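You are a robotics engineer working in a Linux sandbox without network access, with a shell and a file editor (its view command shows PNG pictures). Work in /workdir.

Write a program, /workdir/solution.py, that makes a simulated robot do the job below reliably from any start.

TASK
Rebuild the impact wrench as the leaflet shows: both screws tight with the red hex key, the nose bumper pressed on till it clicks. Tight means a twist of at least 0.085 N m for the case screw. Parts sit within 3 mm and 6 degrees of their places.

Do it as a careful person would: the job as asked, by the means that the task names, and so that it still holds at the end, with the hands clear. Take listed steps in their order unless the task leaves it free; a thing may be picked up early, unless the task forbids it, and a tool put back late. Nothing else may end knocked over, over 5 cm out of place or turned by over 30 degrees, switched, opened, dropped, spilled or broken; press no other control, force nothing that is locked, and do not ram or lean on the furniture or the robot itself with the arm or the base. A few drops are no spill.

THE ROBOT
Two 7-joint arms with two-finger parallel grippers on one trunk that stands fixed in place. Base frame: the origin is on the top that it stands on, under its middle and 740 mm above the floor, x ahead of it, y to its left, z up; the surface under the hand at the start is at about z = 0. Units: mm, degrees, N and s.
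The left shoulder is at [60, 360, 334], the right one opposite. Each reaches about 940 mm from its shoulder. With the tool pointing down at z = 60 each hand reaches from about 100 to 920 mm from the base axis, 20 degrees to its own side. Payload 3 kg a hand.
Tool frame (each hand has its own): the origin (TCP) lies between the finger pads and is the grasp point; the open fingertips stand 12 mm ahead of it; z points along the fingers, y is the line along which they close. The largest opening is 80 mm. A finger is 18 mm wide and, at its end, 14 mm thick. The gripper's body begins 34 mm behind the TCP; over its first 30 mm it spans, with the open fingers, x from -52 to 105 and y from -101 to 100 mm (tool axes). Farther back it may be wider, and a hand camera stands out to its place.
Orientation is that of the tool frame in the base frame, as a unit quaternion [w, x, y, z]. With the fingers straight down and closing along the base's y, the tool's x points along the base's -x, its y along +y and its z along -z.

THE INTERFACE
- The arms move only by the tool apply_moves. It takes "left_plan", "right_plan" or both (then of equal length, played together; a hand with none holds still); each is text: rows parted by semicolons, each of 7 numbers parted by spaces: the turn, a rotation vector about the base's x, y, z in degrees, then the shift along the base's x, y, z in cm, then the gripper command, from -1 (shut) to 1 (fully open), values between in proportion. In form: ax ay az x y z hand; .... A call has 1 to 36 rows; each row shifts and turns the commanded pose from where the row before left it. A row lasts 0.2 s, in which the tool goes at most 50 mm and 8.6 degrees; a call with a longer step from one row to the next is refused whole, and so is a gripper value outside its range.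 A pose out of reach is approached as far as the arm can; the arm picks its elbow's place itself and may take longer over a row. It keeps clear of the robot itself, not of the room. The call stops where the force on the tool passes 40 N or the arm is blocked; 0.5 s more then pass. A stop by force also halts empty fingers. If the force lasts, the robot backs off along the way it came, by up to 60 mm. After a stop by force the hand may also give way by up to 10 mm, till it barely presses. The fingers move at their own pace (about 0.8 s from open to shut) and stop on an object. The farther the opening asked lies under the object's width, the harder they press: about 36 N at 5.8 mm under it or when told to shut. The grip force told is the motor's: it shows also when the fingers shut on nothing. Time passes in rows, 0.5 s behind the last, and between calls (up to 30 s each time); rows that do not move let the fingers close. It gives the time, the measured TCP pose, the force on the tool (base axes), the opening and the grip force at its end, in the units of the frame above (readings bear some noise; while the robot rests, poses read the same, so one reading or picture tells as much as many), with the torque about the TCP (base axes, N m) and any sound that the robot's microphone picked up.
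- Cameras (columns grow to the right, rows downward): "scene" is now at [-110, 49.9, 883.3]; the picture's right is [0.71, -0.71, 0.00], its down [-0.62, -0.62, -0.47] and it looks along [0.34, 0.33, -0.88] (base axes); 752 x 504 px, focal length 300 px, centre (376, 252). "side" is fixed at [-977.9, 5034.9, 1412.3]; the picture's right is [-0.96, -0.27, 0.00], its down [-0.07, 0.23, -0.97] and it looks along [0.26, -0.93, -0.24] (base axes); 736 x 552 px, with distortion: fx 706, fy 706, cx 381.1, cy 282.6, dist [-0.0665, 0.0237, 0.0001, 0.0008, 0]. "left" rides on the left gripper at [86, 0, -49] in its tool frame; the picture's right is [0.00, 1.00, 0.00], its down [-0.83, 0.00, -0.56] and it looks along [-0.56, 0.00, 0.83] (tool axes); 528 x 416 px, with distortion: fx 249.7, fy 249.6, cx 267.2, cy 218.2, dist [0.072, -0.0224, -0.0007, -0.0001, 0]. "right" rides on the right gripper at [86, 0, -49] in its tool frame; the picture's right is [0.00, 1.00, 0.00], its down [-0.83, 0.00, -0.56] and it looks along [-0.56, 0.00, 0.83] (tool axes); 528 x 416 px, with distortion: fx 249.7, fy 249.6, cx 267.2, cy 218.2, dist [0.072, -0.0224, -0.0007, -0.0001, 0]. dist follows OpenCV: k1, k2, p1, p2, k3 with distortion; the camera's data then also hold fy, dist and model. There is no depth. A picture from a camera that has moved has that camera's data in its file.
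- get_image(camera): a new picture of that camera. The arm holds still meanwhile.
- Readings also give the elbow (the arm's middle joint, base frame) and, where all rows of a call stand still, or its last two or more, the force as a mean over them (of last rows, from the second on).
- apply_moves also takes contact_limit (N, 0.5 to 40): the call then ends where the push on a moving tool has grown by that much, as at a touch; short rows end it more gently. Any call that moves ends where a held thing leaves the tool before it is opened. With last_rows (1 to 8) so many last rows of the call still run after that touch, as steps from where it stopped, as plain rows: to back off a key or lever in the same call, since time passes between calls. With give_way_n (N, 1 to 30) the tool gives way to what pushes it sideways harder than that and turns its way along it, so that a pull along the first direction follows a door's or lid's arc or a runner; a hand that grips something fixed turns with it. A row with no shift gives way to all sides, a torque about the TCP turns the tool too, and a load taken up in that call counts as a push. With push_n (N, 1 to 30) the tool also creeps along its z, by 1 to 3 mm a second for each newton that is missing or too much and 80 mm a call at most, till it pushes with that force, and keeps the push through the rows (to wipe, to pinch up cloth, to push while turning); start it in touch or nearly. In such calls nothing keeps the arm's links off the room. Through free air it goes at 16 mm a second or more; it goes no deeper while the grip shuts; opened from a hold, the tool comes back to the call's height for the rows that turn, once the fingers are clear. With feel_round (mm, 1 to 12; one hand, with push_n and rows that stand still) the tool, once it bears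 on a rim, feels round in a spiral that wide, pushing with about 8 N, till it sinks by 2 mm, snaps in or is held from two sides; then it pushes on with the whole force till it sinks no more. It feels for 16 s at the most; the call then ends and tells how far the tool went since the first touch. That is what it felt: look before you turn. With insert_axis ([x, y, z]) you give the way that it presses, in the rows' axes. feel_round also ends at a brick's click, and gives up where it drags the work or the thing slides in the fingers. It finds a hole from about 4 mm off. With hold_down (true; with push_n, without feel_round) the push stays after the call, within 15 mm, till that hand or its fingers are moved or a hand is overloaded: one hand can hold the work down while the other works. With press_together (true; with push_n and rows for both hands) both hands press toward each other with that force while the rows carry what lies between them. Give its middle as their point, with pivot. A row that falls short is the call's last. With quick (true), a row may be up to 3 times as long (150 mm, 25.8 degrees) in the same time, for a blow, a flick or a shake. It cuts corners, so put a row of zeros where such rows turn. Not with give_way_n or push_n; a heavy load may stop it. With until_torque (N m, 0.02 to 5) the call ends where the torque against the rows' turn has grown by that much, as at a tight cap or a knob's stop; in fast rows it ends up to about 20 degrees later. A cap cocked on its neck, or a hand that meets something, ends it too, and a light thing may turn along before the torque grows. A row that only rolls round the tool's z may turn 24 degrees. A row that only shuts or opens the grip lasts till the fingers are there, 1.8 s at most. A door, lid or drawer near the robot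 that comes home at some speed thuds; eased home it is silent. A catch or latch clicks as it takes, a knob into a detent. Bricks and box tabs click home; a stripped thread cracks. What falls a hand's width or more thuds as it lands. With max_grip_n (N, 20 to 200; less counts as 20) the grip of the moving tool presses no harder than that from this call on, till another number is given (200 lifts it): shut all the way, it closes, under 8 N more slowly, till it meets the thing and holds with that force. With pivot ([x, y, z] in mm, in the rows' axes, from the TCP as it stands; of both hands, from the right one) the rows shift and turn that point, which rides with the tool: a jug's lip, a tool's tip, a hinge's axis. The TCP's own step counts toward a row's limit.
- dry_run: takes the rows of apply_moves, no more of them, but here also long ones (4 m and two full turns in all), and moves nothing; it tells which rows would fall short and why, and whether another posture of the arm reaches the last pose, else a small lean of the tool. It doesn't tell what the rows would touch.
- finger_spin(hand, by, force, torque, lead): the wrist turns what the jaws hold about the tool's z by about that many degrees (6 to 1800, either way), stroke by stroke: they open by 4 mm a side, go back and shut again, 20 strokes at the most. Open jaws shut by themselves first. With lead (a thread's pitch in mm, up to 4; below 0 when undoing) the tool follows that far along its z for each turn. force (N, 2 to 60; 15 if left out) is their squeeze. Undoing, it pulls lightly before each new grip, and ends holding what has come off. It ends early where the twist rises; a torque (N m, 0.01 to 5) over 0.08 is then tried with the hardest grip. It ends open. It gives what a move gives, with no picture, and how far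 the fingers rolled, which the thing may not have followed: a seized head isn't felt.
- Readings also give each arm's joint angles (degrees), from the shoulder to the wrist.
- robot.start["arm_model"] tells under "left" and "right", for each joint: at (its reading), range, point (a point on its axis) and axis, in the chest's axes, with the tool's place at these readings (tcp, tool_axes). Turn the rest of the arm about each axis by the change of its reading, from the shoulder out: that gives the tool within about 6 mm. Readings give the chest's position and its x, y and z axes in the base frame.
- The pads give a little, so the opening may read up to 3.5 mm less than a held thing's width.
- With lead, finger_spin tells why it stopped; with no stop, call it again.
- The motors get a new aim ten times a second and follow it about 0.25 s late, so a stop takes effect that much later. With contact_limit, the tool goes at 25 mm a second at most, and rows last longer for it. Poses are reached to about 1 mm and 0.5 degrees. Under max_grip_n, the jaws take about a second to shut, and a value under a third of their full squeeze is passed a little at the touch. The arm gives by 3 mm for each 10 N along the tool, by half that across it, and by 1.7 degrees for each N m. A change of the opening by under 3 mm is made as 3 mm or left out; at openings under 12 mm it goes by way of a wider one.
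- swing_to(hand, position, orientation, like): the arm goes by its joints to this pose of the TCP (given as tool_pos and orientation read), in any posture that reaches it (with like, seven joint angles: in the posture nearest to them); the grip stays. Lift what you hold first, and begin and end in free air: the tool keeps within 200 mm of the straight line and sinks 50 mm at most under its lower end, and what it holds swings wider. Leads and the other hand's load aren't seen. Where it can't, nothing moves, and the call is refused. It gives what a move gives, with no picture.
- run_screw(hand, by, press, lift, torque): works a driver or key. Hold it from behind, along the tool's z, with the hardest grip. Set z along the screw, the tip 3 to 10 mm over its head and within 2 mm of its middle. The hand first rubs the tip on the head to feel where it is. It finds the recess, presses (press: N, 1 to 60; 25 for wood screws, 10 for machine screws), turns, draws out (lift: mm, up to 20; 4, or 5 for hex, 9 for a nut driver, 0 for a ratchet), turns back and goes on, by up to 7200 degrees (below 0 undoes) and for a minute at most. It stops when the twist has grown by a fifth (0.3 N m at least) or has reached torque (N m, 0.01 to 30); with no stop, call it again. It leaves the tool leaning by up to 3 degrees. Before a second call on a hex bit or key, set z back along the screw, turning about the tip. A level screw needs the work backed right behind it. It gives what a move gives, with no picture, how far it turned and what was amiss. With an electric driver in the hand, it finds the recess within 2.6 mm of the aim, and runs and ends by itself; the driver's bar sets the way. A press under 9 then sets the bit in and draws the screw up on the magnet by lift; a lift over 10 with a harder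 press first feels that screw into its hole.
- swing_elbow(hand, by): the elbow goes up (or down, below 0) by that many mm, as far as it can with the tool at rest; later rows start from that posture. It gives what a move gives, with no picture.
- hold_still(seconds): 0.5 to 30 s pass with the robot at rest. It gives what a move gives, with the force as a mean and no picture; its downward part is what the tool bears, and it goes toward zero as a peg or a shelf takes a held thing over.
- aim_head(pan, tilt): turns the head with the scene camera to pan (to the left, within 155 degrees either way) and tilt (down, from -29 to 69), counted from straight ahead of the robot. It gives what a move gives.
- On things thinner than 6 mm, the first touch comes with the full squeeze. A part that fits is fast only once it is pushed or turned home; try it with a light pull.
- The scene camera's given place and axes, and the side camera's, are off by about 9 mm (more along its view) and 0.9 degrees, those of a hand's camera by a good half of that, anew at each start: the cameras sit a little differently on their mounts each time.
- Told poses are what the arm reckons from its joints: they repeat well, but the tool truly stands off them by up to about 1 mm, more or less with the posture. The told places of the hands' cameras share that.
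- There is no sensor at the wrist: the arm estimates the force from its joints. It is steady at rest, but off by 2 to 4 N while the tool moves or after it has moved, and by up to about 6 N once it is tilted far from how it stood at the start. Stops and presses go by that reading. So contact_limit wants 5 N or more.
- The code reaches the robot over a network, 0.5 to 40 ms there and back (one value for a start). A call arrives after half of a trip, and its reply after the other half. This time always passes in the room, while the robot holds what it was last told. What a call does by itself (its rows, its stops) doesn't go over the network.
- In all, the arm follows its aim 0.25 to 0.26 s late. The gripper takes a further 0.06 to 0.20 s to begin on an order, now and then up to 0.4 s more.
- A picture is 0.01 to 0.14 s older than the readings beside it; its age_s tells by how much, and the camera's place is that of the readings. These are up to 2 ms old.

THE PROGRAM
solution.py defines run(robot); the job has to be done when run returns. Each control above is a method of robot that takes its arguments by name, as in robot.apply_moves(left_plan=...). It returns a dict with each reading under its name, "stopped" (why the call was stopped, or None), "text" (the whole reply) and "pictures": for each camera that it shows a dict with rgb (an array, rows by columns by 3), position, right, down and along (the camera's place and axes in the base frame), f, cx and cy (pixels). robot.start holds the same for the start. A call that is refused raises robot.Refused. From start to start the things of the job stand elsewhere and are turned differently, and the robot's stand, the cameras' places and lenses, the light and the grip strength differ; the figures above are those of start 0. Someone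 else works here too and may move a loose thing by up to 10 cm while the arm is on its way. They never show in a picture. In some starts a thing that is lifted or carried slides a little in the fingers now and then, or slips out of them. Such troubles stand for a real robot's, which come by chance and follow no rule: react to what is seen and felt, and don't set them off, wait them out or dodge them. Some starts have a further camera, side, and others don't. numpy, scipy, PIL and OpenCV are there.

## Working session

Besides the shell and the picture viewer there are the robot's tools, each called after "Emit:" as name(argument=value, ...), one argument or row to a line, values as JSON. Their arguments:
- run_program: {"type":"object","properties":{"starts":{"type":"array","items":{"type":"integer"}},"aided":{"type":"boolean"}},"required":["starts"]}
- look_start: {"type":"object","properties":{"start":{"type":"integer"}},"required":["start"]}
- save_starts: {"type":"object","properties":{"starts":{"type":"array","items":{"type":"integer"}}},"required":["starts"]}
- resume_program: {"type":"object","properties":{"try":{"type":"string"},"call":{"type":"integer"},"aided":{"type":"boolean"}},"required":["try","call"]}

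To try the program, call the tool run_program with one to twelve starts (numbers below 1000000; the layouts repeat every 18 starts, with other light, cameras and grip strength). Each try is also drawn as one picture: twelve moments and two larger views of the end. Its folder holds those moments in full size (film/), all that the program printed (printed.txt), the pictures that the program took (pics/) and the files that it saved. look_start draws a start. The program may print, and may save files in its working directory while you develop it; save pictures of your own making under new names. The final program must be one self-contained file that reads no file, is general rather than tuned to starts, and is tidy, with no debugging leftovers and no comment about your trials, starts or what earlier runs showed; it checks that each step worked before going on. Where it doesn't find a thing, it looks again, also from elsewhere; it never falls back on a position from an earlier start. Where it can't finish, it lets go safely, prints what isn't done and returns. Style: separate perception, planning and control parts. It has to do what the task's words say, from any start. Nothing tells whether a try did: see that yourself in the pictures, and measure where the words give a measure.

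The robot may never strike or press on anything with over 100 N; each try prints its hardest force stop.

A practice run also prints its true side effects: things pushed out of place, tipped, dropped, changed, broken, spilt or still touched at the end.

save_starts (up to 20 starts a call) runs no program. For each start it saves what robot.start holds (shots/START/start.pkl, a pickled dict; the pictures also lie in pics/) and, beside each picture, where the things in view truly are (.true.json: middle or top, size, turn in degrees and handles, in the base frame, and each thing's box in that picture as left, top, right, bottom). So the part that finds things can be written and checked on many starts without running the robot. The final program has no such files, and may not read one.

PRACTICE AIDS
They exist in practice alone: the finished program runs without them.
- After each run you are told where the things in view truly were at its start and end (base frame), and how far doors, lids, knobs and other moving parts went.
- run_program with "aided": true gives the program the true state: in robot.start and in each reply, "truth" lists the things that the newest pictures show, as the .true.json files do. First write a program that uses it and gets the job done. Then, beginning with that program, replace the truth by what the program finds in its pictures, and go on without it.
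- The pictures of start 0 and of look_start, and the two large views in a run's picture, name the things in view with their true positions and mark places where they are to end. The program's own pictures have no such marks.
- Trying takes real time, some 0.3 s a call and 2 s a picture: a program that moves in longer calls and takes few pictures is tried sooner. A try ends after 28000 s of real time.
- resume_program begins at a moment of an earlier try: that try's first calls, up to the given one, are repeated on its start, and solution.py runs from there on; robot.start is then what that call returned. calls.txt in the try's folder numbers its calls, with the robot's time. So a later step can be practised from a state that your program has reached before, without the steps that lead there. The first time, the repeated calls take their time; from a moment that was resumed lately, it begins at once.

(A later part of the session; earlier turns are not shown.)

View /workdir/m.png

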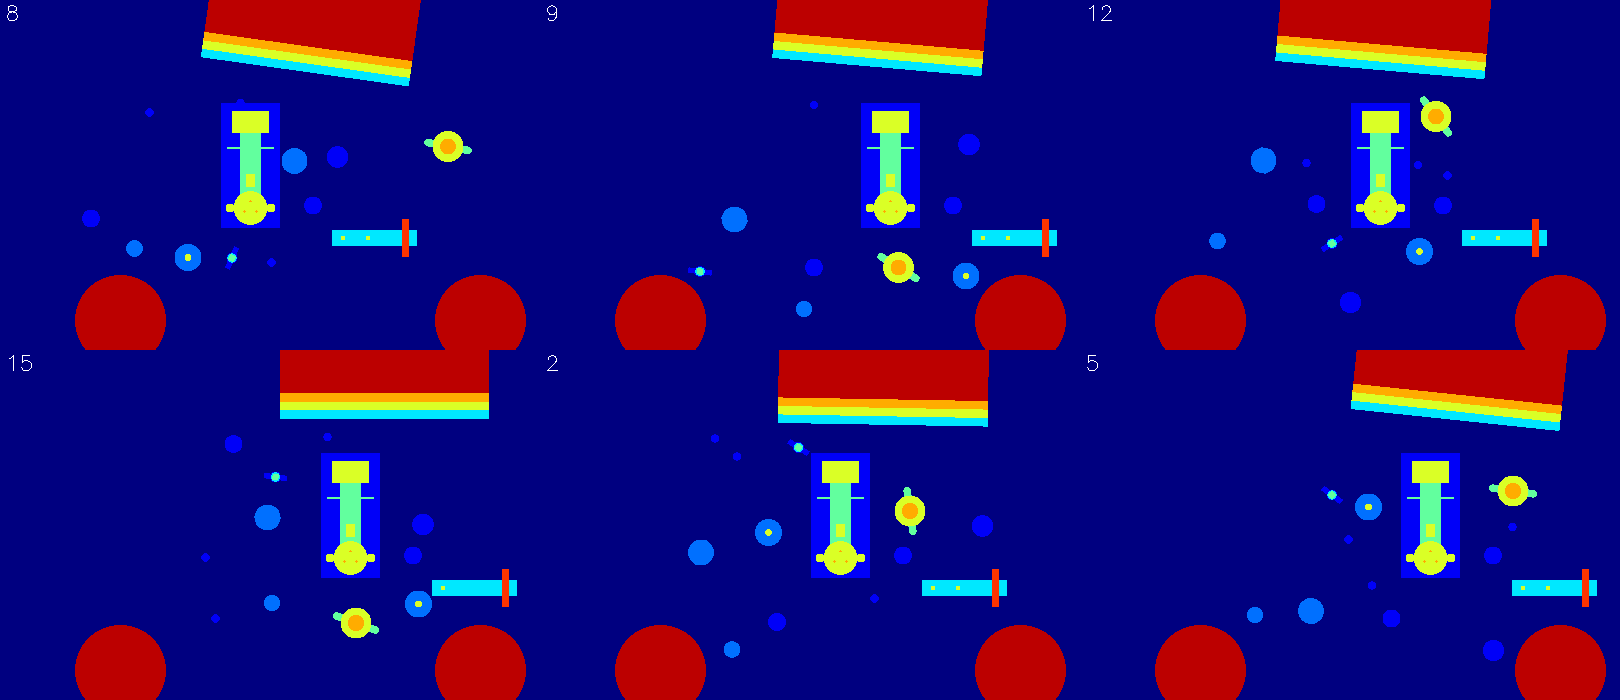

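```bash
cd /workdir && ls -la . src dev runs && cat src/a_head.py src/b_shapes.py src/b_parts.py
```

```text
.:
total 6444
drwxr-xr-x  8 agent agent    4096 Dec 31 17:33 .
drwxr-xr-x 22 root  root     4096 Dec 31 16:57 ..
drwxr-xr-x  2 agent agent    4096 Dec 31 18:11 dev
-rw-r--r--  1 agent agent   38701 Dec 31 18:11 m.png
-rw-r--r--  1 agent agent 3080097 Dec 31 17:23 m0.png
-rw-r--r--  1 agent agent 2232756 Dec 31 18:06 m1.png
-rw-r--r--  1 agent agent 1179606 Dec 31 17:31 m2.png
drwxr-xr-x  2 agent agent    4096 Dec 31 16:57 pics
drwxr-xr-x 15 agent agent    4096 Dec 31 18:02 runs
drwxr-xr-x 20 agent agent    4096 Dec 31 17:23 shots
-rw-r--r--  1 agent agent   26887 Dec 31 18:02 solution.py
drwxr-xr-x  2 agent agent    4096 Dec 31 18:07 src
drwxr-xr-x  3 agent agent    4096 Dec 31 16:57 start0

dev:
total 140
drwxr-xr-x 2 agent agent  4096 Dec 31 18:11 .
drwxr-xr-x 8 agent agent  4096 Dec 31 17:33 ..
-rw-r--r-- 1 agent agent  3409 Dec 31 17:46 bundle.py
-rw-r--r-- 1 agent agent  1107 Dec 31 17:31 crop.py
-rw-r--r-- 1 agent agent 13553 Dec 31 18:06 d_plan_old.py
-rw-r--r-- 1 agent agent   820 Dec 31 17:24 e1.py
-rw-r--r-- 1 agent agent  1422 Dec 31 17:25 e2.py
-rw-r--r-- 1 agent agent  1527 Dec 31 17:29 e3.py
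-rw-r--r-- 1 agent agent  1247 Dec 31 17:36 e4.py
-rw-r--r-- 1 agent agent  1249 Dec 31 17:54 e5.py
-rw-r--r-- 1 agent agent   732 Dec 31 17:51 e6.py
-rw-r--r-- 1 agent agent   887 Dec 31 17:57 e7.py
-rw-r--r-- 1 agent agent  1291 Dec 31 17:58 e8.py
-rw-r--r-- 1 agent agent  1510 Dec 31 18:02 e9.py
-rw-r--r-- 1 agent agent  1239 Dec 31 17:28 kin0.py
-rw-r--r-- 1 agent agent  1735 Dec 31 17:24 lib0.py
-rw-r--r-- 1 agent agent   721 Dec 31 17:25 mont.py
-rw-r--r-- 1 agent agent   126 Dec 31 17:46 pre.py
-rw-r--r-- 1 agent agent  2225 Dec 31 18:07 t10.py
-rw-r--r-- 1 agent agent   721 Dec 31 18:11 t11.py
-rw-r--r-- 1 agent agent   502 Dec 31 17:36 t3.py
-rw-r--r-- 1 agent agent  1044 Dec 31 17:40 t4.py
-rw-r--r-- 1 agent agent  1063 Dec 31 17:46 t5.py
-rw-r--r-- 1 agent agent  3838 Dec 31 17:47 t6.py
-rw-r--r-- 1 agent agent  1611 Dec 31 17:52 t7.py
-rw-r--r-- 1 agent agent  1835 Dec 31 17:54 t8.py
-rw-r--r-- 1 agent agent   785 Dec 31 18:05 t9.py
-rw-r--r-- 1 agent agent  1255 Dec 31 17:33 t_kin.py
-rw-r--r-- 1 agent agent  1366 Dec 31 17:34 t_kin2.py
-rw-r--r-- 1 agent agent  1792 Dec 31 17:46 vis.py
-rw-r--r-- 1 agent agent  6031 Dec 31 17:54 x_aided.py

runs:
total 60
drwxr-xr-x 15 agent agent 4096 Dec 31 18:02 .
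drwxr-xr-x  8 agent agent 4096 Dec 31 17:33 ..
drwxr-xr-x  4 agent agent 4096 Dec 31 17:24 002_start2
drwxr-xr-x  3 agent agent 4096 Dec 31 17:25 003_start2
drwxr-xr-x  4 agent agent 4096 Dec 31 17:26 004_start2
drwxr-xr-x  4 agent agent 4096 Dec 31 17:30 005_start2
drwxr-xr-x  4 agent agent 4096 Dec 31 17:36 006_start2
drwxr-xr-x  4 agent agent 4096 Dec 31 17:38 007_start2
drwxr-xr-x  4 agent agent 4096 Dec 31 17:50 008_start2
drwxr-xr-x  4 agent agent 4096 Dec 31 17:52 009_start2
drwxr-xr-x  4 agent agent 4096 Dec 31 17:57 010_start2
drwxr-xr-x  4 agent agent 4096 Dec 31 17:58 011_start2
drwxr-xr-x  4 agent agent 4096 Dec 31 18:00 012_start2
drwxr-xr-x  4 agent agent 4096 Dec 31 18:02 013_start2
drwxr-xr-x  4 agent agent 4096 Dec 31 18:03 014_start2

src:
total 64
drwxr-xr-x 2 agent agent  4096 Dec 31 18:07 .
drwxr-xr-x 8 agent agent  4096 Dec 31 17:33 ..
-rw-r--r-- 1 agent agent  2260 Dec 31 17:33 a_head.py
-rw-r--r-- 1 agent agent  5253 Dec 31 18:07 b_parts.py
-rw-r--r-- 1 agent agent  5348 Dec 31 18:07 b_shapes.py
-rw-r--r-- 1 agent agent  6753 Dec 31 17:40 c_vision.py
-rw-r--r-- 1 agent agent 22082 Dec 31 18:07 d_plan.py
-rw-r--r-- 1 agent agent  3533 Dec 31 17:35 e_ctrl.py
"""Rebuild the impact wrench on its jig, following the steps of the leaflet.

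Lengths are mm, angles degrees and poses 4 x 4 matrices in the base frame.
The file has five parts: geometry, shapes, perception, planning and control.
"""
from dataclasses import dataclass, field

import cv2
import numpy as np
from scipy import ndimage
from scipy.spatial.transform import Rotation


class Trouble(Exception):
    """A step did not work out."""


# =============================================================================
# Geometry
# =============================================================================

def pose(xyz=(0, 0, 0), turn=(0, 0, 0)):
    """The pose at xyz, turned by a rotation vector."""
    matrix = np.eye(4)
    matrix[:3, :3] = cv2.Rodrigues(np.radians(np.array(turn, float)))[0]
    matrix[:3, 3] = xyz
    return matrix


def standing(xyz, yaw=0.0):
    """The pose of an upright thing."""
    return pose(xyz, (0, 0, yaw))


def pointing_down(xyz, yaw=0.0):
    """The pose of a tool that points down, its camera looking toward the bearing yaw."""
    return standing(xyz, yaw) @ pose(turn=(0, 180, 0))


def shifted(matrix, by):
    return pose(by) @ matrix


def raised(matrix, by):
    return shifted(matrix, (0, 0, by))


def inverse(matrix):
    return np.linalg.inv(matrix)


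def moved(matrix, points):
    return np.asarray(points, float) @ matrix[:3, :3].T + matrix[:3, 3]


def turn_between(start, end):
    """The rotation vector, about the base axes, that takes one pose to another."""
    return Rotation.from_matrix(end[:3, :3] @ start[:3, :3].T).as_rotvec(degrees=True)


def yaw_of(matrix):
    """The turn about the vertical, for upright things and for tools that point down."""
    return float(np.degrees(np.arctan2(-matrix[0, 1], matrix[1, 1])))


def tilt_of(matrix):
    return float(np.degrees(np.arccos(np.clip(matrix[2, 2], -1, 1))))


def wrapped(angle, period=360.0):
    return (angle + period / 2) % period - period / 2


def length(vector):
    return np.linalg.norm(vector, axis=-1)


def apart(a, b):
    """The level distance between two poses."""
    return float(length(a[:2, 3] - b[:2, 3]))


def heading(angle):
    return np.array([np.cos(np.radians(angle)), np.sin(np.radians(angle)), 0.0])


# =============================================================================
# Shapes
# =============================================================================

SKIN = 0.3


@dataclass
class Tube:
    """An upright cylinder, solid or bored."""
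    radius: float
    low: float
    high: float
    bore: float = 0.0
    at: tuple = (0.0, 0.0)

    def blocks(self, points, rays):
        """Whether each ray, from its point to the eye, runs through this solid."""
        with np.errstate(divide="ignore", invalid="ignore"):
            ends = (np.array([[self.low + SKIN], [self.high - SKIN]]) - points[:, 2]) / rays[:, 2]
        first, last = np.clip(ends.min(0), 0, 1), np.clip(ends.max(0), 0, 1)
        start, run = points[:, :2] - self.at, rays[:, :2]
        closest = np.clip(-(start * run).sum(1) / np.maximum((run * run).sum(1), 1e-9), first, last)
        near, far_a, far_b = (length(start + run * t[:, None]) for t in (closest, first, last))
        return (last > first) & (near < self.radius - SKIN) & (np.maximum(far_a, far_b) > self.bore + SKIN * (self.bore > 0))

    def corners(self):
        ring = circle(self.radius, 0, self.at, count=20)[0]
        return np.r_[ring + (0, 0, self.low), ring + (0, 0, self.high)]

    def column(self, where):
        x, y, top = moved(where, (*self.at, self.high))
        return x, y, 0, 0, 0, self.radius, top


@dataclass
class Prism:
    """An upright convex prism; its outline runs counterclockwise."""
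    outline: np.ndarray
    low: float
    high: float

    def blocks(self, points, rays):
        sides = np.roll(self.outline, -1, 0) - self.outline
        normals = np.c_[sides[:, 1], -sides[:, 0], np.zeros(len(sides))] / length(sides)[:, None]
        limits = np.r_[(normals[:, :2] * self.outline).sum(1), self.high, -self.low] - SKIN
        normals = np.r_[normals, [[0, 0, 1], [0, 0, -1]]]
        rate = rays @ normals.T
        rate[np.abs(rate) < 1e-9] = 1e-9
        cross = (limits - points @ normals.T) / rate
        return np.where(rate < 0, cross, 0).max(1) < np.where(rate > 0, cross, 1).min(1)

    def corners(self):
        return np.concatenate([np.c_[self.outline, np.full(len(self.outline), z)] for z in (self.low, self.high)])

    def column(self, where):
        low, high = self.outline.min(0), self.outline.max(0)
        x, y, top = moved(where, (*(low + high) / 2, self.high))
        return x, y, yaw_of(where), *(high - low) / 2, 0, top


def rectangle(half_x, half_y, at=(0, 0)):
    return np.array([(1, -1), (1, 1), (-1, 1), (-1, -1)]) * (half_x, half_y) + np.array(at, float)


def circle(radius, z, at=(0, 0), arc=(0, 360), count=None):
    """Points and tangents along a level circle."""
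    count = count or int(np.clip(np.radians(arc[1] - arc[0]) * radius / 1.2, 6, 90))
    angles = np.radians(arc[0] + (np.arange(count) + 0.5) / count * (arc[1] - arc[0]))
    c, s, o = np.cos(angles), np.sin(angles), np.zeros(count)
    return np.c_[at[0] + radius * c, at[1] + radius * s, o + z], np.c_[-s, c, o]


def line(start, end, count=None):
    """Points and tangents along a straight edge, short of its ends."""
    start, run = np.array(start, float), np.subtract(end, start)
    count = count or int(np.clip(length(run) / 1.3, 2, 40))
    shares = (np.arange(count) + 0.8) / (count + 0.6)
    return start + shares[:, None] * run, np.tile(run / length(run), (count, 1))


def border(outline, z):
    return [line((*a, z), (*b, z)) for a, b in zip(outline, np.roll(outline, -1, 0))]


def uprights(outline, low, high):
    return [line((*corner, low), (*corner, high)) for corner in outline]


class Shape:
    """Solids that hide things, the edges that show in a picture, and the tubes whose flanks show."""

    def __init__(self, solids, edges, flanks=()):
        self.solids, self.curves, self.flanks = list(solids), list(edges), list(flanks)
        self.corners = np.concatenate([solid.corners() for solid in self.solids])

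    def columns(self, where):
        """Upright columns that cover the shape at this pose."""
        if tilt_of(where) < 10:
            return [solid.column(where) for solid in self.solids]
        corners = moved(where, self.corners)
        middle = corners[:, :2].mean(0)
        return [(*middle, 0, 0, 0, length(corners[:, :2] - middle).max(), corners[:, 2].max())]

    def hides(self, points, eye):
        hidden = np.zeros(len(points), bool)
        for solid in self.solids:
            hidden |= solid.blocks(points, eye - points)
        return hidden

    def edges(self, eye):
        """The points and tangents of the edges that can be seen from the eye, and which edge each is on."""
        curves = list(self.curves)
        for tube in self.flanks:
            toward = eye[:2] - tube.at
            spread = np.degrees(np.arccos(min(1.0, tube.radius / max(length(toward), 1e-6))))
            for side in (spread, -spread):
                foot = tube.at + tube.radius * heading(np.degrees(np.arctan2(toward[1], toward[0])) + side)[:2]
                curves.append(line((*foot, tube.low), (*foot, tube.high)))
        points, tangents = (np.concatenate(column) for column in zip(*curves))
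        owners = np.repeat(np.arange(len(curves)), [len(curve[0]) for curve in curves])
        seen = ~self.hides(points, eye)
        return points[seen], tangents[seen], owners[seen]


def turned(*tubes, rims=(), flanks=()):
    """A shape made of tubes, with level circles (radius, z) as its edges."""
    return Shape(tubes, [circle(radius, z) for radius, z in rims], [tubes[index] for index in flanks])


def hammer_shape():
    body = Tube(25.8, 0, 20, 7.4)
    solids, edges = [body], [circle(25.6, 19.6), circle(7.4, 19.4), circle(25.8, 0.3)]
    for side in (0, 180):
        lug = np.array([14 * heading(side - 23.5)] + [25.3 * heading(side + a) for a in np.linspace(-23.5, 23.5, 5)]
                       + [14 * heading(side + 23.5)])[:, :2]
        solids.append(Prism(lug, 20, 27))
        edges += border(lug, 26.9)
    return Shape(solids, edges, [body])


def anvil_shape():
    wings, square = rectangle(5.5, 23.6), rectangle(6.3, 6.3)
    collar, shaft = Tube(11, 0, 7.3), Tube(9.25, 7.3, 35.3)
    edges = border(wings, 7.3) + border(wings, 0.2) + border(square, 48.2) + uprights(square, 35.3, 48)
    return Shape([Prism(wings, 0, 7.3), Prism(square, 35.3, 49), collar, shaft],
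                 edges + [circle(11, 0.2), circle(9.25, 35.3)], [shaft])


def case_shape():
    body, nose = Tube(31, 0, 79), Tube(16, 79, 91, 10)
    solids, edges = [body, nose], [circle(31, 78.5), circle(16, 90.6), circle(10, 90.4)]
    for side in (1, -1):
        at = (41 * side, 0)
        solids += [Tube(7.5, 0, 57, at=at), Prism(rectangle(6, 7.5, (35 * side, 0)), 0, 57)]
        edges += [circle(7.5, 56.7, at, (-90 * side, 180 - 90 * side)), circle(3.4, 56.6, at)]
        edges += [line((31 * side, y, 56.7), (41 * side, y, 56.7)) for y in (7.5, -7.5)]
    return Shape(solids, edges, [body])


def key_shape():
    handle, shank = rectangle(39, 7.5), Tube(2.7, 0, 101)
    return Shape([Prism(handle, 101, 116), shank], border(handle, 114), [shank])


def plate_shape():
    """The motor's plate with its three pins and two screw holes; its top is at z = 0."""
    middle, ear = 33.8, 8.8
    spread = np.degrees(np.arccos((middle - ear) / HOLE_RADIUS))
    pins = [Tube(2.4, 0, 12, at=PIN_RADIUS * heading(angle)[:2]) for angle in PIN_BEARINGS]
    solids, edges = [Tube(5.2, 0, 10), Tube(middle, -8, 0)] + pins, []
    for side in (90, 270):
        hole = HOLE_RADIUS * heading(side)
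        solids.append(Tube(ear, -8, 0, 3.7, hole[:2]))
        edges += [circle(middle, -0.2, arc=(side + spread, side + 180 - spread)), circle(3.75, 0, hole[:2]),
                  circle(ear, -0.2, hole[:2], (side - spread, side + spread))]
        edges += [line(middle * heading(angle) - (0, 0, 0.2), hole + ear * heading(angle) - (0, 0, 0.2))
                  for angle in (side - spread, side + spread)]
    return Shape(solids, edges)


PIN_RADIUS, PIN_BEARINGS, HOLE_RADIUS, PLATE_HEIGHT = 13.5, (0, 120, 240), 41.0, 70.0
PLATE = plate_shape()
JIG = Shape([Prism(rectangle(125, 60, (85, 0)), -70, -57), Tube(32, -58, -8), Prism(rectangle(65, 21, (90, 0)), -58, -18),
             Prism(rectangle(14, 9, (55, 0)), -58, -8), Prism(rectangle(22, 38, (172, 0)), -58, -8),
             Prism(rectangle(3, 48, (120, 0)), -58, -14)], [])
RACK = Shape([Prism(rectangle(16, 85, (0, 62)), 0, 45)], [])


@dataclass(eq=False)
class Kind:
    """A kind of loose part. Its frame is at the middle of its foot."""
    name: str
    shape: Shape
    width: float            # across the place where it is gripped
    floor: float            # how far above its foot the fingertips stay
    period: float = 0       # the turn after which it looks the same; 0 if it is round
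    level: float = 0        # the height of its foot where it waits
    turns: tuple = tuple(range(0, 360, 20))
    slide: float = 0

    def __post_init__(self):
        self.height = self.shape.corners[:, 2].max()
        self.reach = length(self.shape.corners[:, :2]).max()
        self.opening, self.release = self.width + 16, self.width + 8
        self.close_look = max(40, self.height + 12 - self.floor)
        self.hovers = (max(120 - self.floor - self.level, self.close_look + 25), self.close_look + 25, self.close_look)


GEAR = Kind("planet gear", turned(Tube(8.4, 0, 10, 2.7), rims=[(2.7, 9.6), (7.3, 10)]), 16.3, 1.5)
SPINDLE = Kind("ring gear spindle", turned(Tube(27, 0, 16.5), Tube(7, 16.5, 61), Tube(4, 61, 68), flanks=[1],
                                           rims=[(26.9, 16), (26.9, 0.2), (7, 60.5), (2.9, 68)]), 13.9, 36)
SEAT = Kind("spring seat", turned(Tube(18, 0, 3.2), Tube(10.7, 3.2, 12.5, 7.3),
                                  rims=[(17.9, 3), (10.3, 12.3), (7.35, 12)]), 21.4, 6.5)
SPRING = Kind("hammer spring", turned(Tube(16.5, 0, 22, 12.5), rims=[(16.5, 20), (12.5, 20), (16.5, 1.5)]), 33, 8)
HAMMER = Kind("striking hammer", hammer_shape(), 52, 3, 180)
ANVIL = Kind("square drive anvil", anvil_shape(), 18.4, 14, 180)
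WASHER = Kind("thrust washer", turned(Tube(18, 0, 3, 10), rims=[(18, 2.8), (10, 2.8)]), 36, -2, level=12)
CASE = Kind("hammer case", case_shape(), 32, 80.5, 180)
SCREW = Kind("case screw", turned(Tube(5, 66, 72), Tube(3, 0, 66), rims=[(5, 71.6), (5, 66.2)], flanks=[0, 1]),
             10, 63, level=4, slide=3)
KEY = Kind("red hex key", key_shape(), 15, 98, 180, level=4, turns=(0, 180))
BUMPER = Kind("nose bumper", turned(Tube(21.5, 0, 12.5, 16.3), rims=[(21.3, 12), (16.3, 12.2), (21.3, 0.5)]), 43, 1.5)
```

```bash
cd /workdir && cat src/c_vision.py src/e_ctrl.py
```

```text
# =============================================================================
# Perception
# =============================================================================

class View:
    """One picture, with its lens and the told place of its camera."""

    def __init__(self, picture, tool=None, gap=None):
        self.rgb = np.asarray(picture["rgb"], np.float32)
        axes = np.array([picture["right"], picture["down"], picture["along"]], float).T
        self.told = pose(picture["position"], Rotation.from_matrix(axes).as_rotvec(degrees=True))
        self.camera = self.told
        self.focal = np.array([picture["f"], picture.get("fy", picture["f"])], float)
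        self.centre = np.array([picture["cx"], picture["cy"]], float)
        self.dist = np.array(picture.get("dist", np.zeros(5)), float)
        self.tool, self.gap = tool, gap
        self.size = np.array(self.rgb.shape[1::-1])
        slopes = [ndimage.gaussian_filter(self.rgb, (0.8, 0.8, 0), order=order) for order in ((0, 1, 0), (1, 0, 0))]
        self.slopes = np.concatenate(slopes, 2)

    def pixels(self, points):
        """Where points, given in the camera's frame, show in the picture."""
        depth = np.maximum(points[..., 2], 1.0)
        x, y = points[..., 0] / depth, points[..., 1] / depth
        k1, k2, p1, p2, k3 = self.dist
        r2 = np.minimum(x * x + y * y, 2.5)
        swell = 1 + r2 * (k1 + r2 * (k2 + r2 * k3))
        bent = [x * swell + 2 * p1 * x * y + p2 * (r2 + 2 * x * x), y * swell + p1 * (r2 + 2 * y * y) + 2 * p2 * x * y]
        return np.stack(bent, -1) * self.focal + self.centre

    def project(self, points):
        return self.pixels(moved(inverse(self.camera), points))

    def inside(self, pixels, margin=4):
        return np.all((pixels >= margin) & (pixels < self.size - margin), -1)

    def on_level(self, pixels, z):
        """The points at height z that show at these pixels."""
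        lens = np.array([[self.focal[0], 0, self.centre[0]], [0, self.focal[1], self.centre[1]], [0, 0, 1]])
        flat = cv2.undistortPoints(np.array(pixels, float).reshape(-1, 1, 2), lens, self.dist)[:, 0]
        rays = np.c_[flat, np.ones(len(flat))] @ self.camera[:3, :3].T
        eye = self.camera[:3, 3]
        return eye + rays * ((z - eye[2]) / np.minimum(rays[:, 2], -1e-3))[:, None]

    def contrast(self, pixels, normals):
        """How fast the colour changes across edges at these pixels."""
        slopes = sample(self.slopes, pixels)
        return length(slopes[..., :3] * normals[..., :1] + slopes[..., 3:] * normals[..., 1:])


def sample(image, pixels):
    """The picture's values at pixels that need not be whole."""
    x = np.clip(pixels[..., 0], 0, image.shape[1] - 1.001)
    y = np.clip(pixels[..., 1], 0, image.shape[0] - 1.001)
    i, j = y.astype(int), x.astype(int)
    u, v = (x - j).astype(np.float32), (y - i).astype(np.float32)
    if image.ndim == 3:
        u, v = u[..., None], v[..., None]
    return (image[i, j] * (1 - u) + image[i, j + 1] * u) * (1 - v) + (image[i + 1, j] * (1 - u) + image[i + 1, j + 1] * u) * v


@dataclass
class Sighting:
    """A shape in a view. place(values) is its pose in the camera's frame; screens may hide it."""
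    view: View
    shape: Shape
    place: object
    screens: list = field(default_factory=list)

    def edges(self, values):
        """The visible edge points in the shape's frame, with their pixels, normals and edges."""
        place = self.place(values)
        points, tangents, owners = self.shape.edges(inverse(place)[:3, 3])
        ahead = moved(place, points)
        pixels = self.view.pixels(ahead)
        run = self.view.pixels(moved(place, points + 0.1 * tangents)) - pixels
        keep = self.view.inside(pixels) & (ahead[:, 2] > 20)
        keep &= length(run) > 0.03 * self.view.focal[0] / np.maximum(ahead[:, 2], 20)
        for screen, where in self.screens:
            into = inverse(where) @ self.view.camera
            keep &= ~screen.hides(moved(into, ahead), into[:3, 3])
        normals = run[keep, ::-1] * (1, -1) / length(run[keep])[:, None]
        return points[keep], pixels[keep], normals, owners[keep]


def nearest_edges(view, pixels, normals, reach):
    """For each pixel, how far along its normal the picture has an edge, and a weight for that edge."""
    steps = np.arange(-reach - 1, reach + 1.01, 0.5)
    across = pixels[:, None] + steps[:, None] * normals[:, None]
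    aside = normals[:, None, ::-1] * (0.7, -0.7)
    strength = (view.contrast(across + aside, normals[:, None]) + view.contrast(across - aside, normals[:, None])) / 2
    left, middle, right = strength[:, :-2], strength[:, 1:-1], strength[:, 2:]
    merit = np.where((middle >= left) & (middle > right), middle, 0) * np.exp(-(steps[1:-1] / reach) ** 2)
    rows, best = np.arange(len(pixels)), merit.argmax(1)
    a, b, c = left[rows, best], middle[rows, best], right[rows, best]
    offsets = steps[1:-1][best] + 0.25 * (a - c) / np.minimum(a - 2 * b + c, -1e-6)
    found = merit[rows, best] > 0
    return np.where(found, offsets, 0), found * b * b / (b * b + 25)


@dataclass
class Fit:
    values: np.ndarray
    spread: np.ndarray
    match: float
    count: int


def fit_edges(sightings, start, sigmas, reaches=(4, 3, 2, 1.5, 1.5), prior=None):
    """Adjust the values till the shapes' edges lie on the pictures' edges, within sigmas of the prior."""
    values = np.array(start, float)
    prior = values.copy() if prior is None else np.array(prior, float)
    stiffness = np.diag(1 / np.square(np.array(sigmas, float)))
    for reach in reaches:
        rows, offsets, weights = [], [], []
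        for sighting in sightings:
            points, pixels, normals, _ = sighting.edges(values)
            nudged = [sighting.view.pixels(moved(sighting.place(values + 0.01 * unit), points))
                      for unit in np.eye(len(values))]
            rows.append((((np.array(nudged) - pixels) * normals).sum(-1) / 0.01).T)
            offset, weight = nearest_edges(sighting.view, pixels, normals, reach)
            offsets.append(offset)
            weights.append(weight)
        rows, offsets, weights = np.concatenate(rows), np.concatenate(offsets), np.concatenate(weights)
        step = np.zeros(len(values))
        for _ in range(4):
            trust = weights / (1 + ((offsets - rows @ step) / (0.35 * reach)) ** 2) / 2.0
            normal = rows.T @ (rows * trust[:, None]) + stiffness
            step = np.linalg.solve(normal, rows.T @ (trust * offsets) + stiffness @ (prior - values))
        values += step
    agree = weights * np.exp(-((offsets - rows @ step) / 1.0) ** 2)
    return Fit(values, np.sqrt(np.diag(np.linalg.inv(normal))), float(agree.mean()) if len(agree) else 0.0, len(agree))


# =============================================================================
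# Control
# =============================================================================

class Link:
    """The robot, with its newest readings."""

    def __init__(self, robot):
        self.robot = robot
        self.readings = dict(robot.start)

    def call(self, name, **arguments):
        reply = getattr(self.robot, name)(**arguments)
        self.readings.update(reply)
        return reply


class Hand:
    """The moves of one arm and its gripper."""

    def __init__(self, link, side):
        self.link, self.side = link, side
        self.kinematics = Kinematics(link.readings["arm_model"][side], link.readings["chest position"])
        self.planner = ArmPlanner(self.kinematics)
        self.opening = self.gap

    def reading(self, name):
        return np.array(self.link.readings[f"{self.side}_{name}"], float)

    @property
    def pose(self):
        w, x, y, z = self.reading("orientation")
        return pose(self.reading("tool_pos"), Rotation.from_quat([x, y, z, w]).as_rotvec(degrees=True))

    @property
    def joints(self):
        return self.reading("joint angles")

    @property
    def gap(self):
        return float(self.reading("finger_gap"))

    @property
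    def force(self):
        return self.reading("contact_force")

    def plan(self, rows):
        """The argument that plays rows of (turn, shift) with the present grip."""
        grip = np.clip(self.opening / 40 - 1, -1, 1)
        text = "; ".join(" ".join(f"{value:.4f}" for value in (*row[:3], *row[3:] / 10, grip)) for row in rows)
        return {f"{self.side}_plan": text}

    def play(self, rows, **options):
        rows = np.array(rows, float).reshape(-1, 6)
        for first in range(0, len(rows), 36):
            reply = self.link.call("apply_moves", **self.plan(rows[first:first + 36]), **options)
            if reply["stopped"]:
                break
        return reply

    def rows_through(self, targets, step):
        rows, start = [], self.pose
        for target in targets:
            way = np.r_[turn_between(start, target), target[:3, 3] - start[:3, 3]]
            count = int(max(1, np.ceil(length(way[:3]) / 8), np.ceil(length(way[3:]) / step)))
            rows += [way / count] * count
            start = target
        return rows

    def glide(self, *targets, step=20.0, **options):
        """Move in straight lines through poses, step mm a row."""
        return self.play(self.rows_through(targets, step), **options)

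    def settle(self, target):
        """Move to a pose nearby and take out what error is left."""
        for _ in range(3):
            if length(self.pose[:3, 3] - target[:3, 3]) < 0.35 and length(turn_between(self.pose, target)) < 0.25:
                break
            self.glide(target)

    def can_glide(self, *targets):
        reply = self.link.call("dry_run", **self.plan(self.rows_through(targets, 40)[:36]))
        return "would fall short" not in reply["text"]

    def swing(self, joints, tool=None):
        tool = self.kinematics.tool(joints) if tool is None else tool
        x, y, z, w = Rotation.from_matrix(tool[:3, :3]).as_quat()
        return self.link.call("swing_to", hand=self.side, position=tool[:3, 3].tolist(),
                              orientation=[float(v) for v in (w, x, y, z)], like=[float(q) for q in joints])

    def set_fingers(self, opening, **options):
        self.opening = opening
        return self.play(np.zeros((2, 6)), **options)
```

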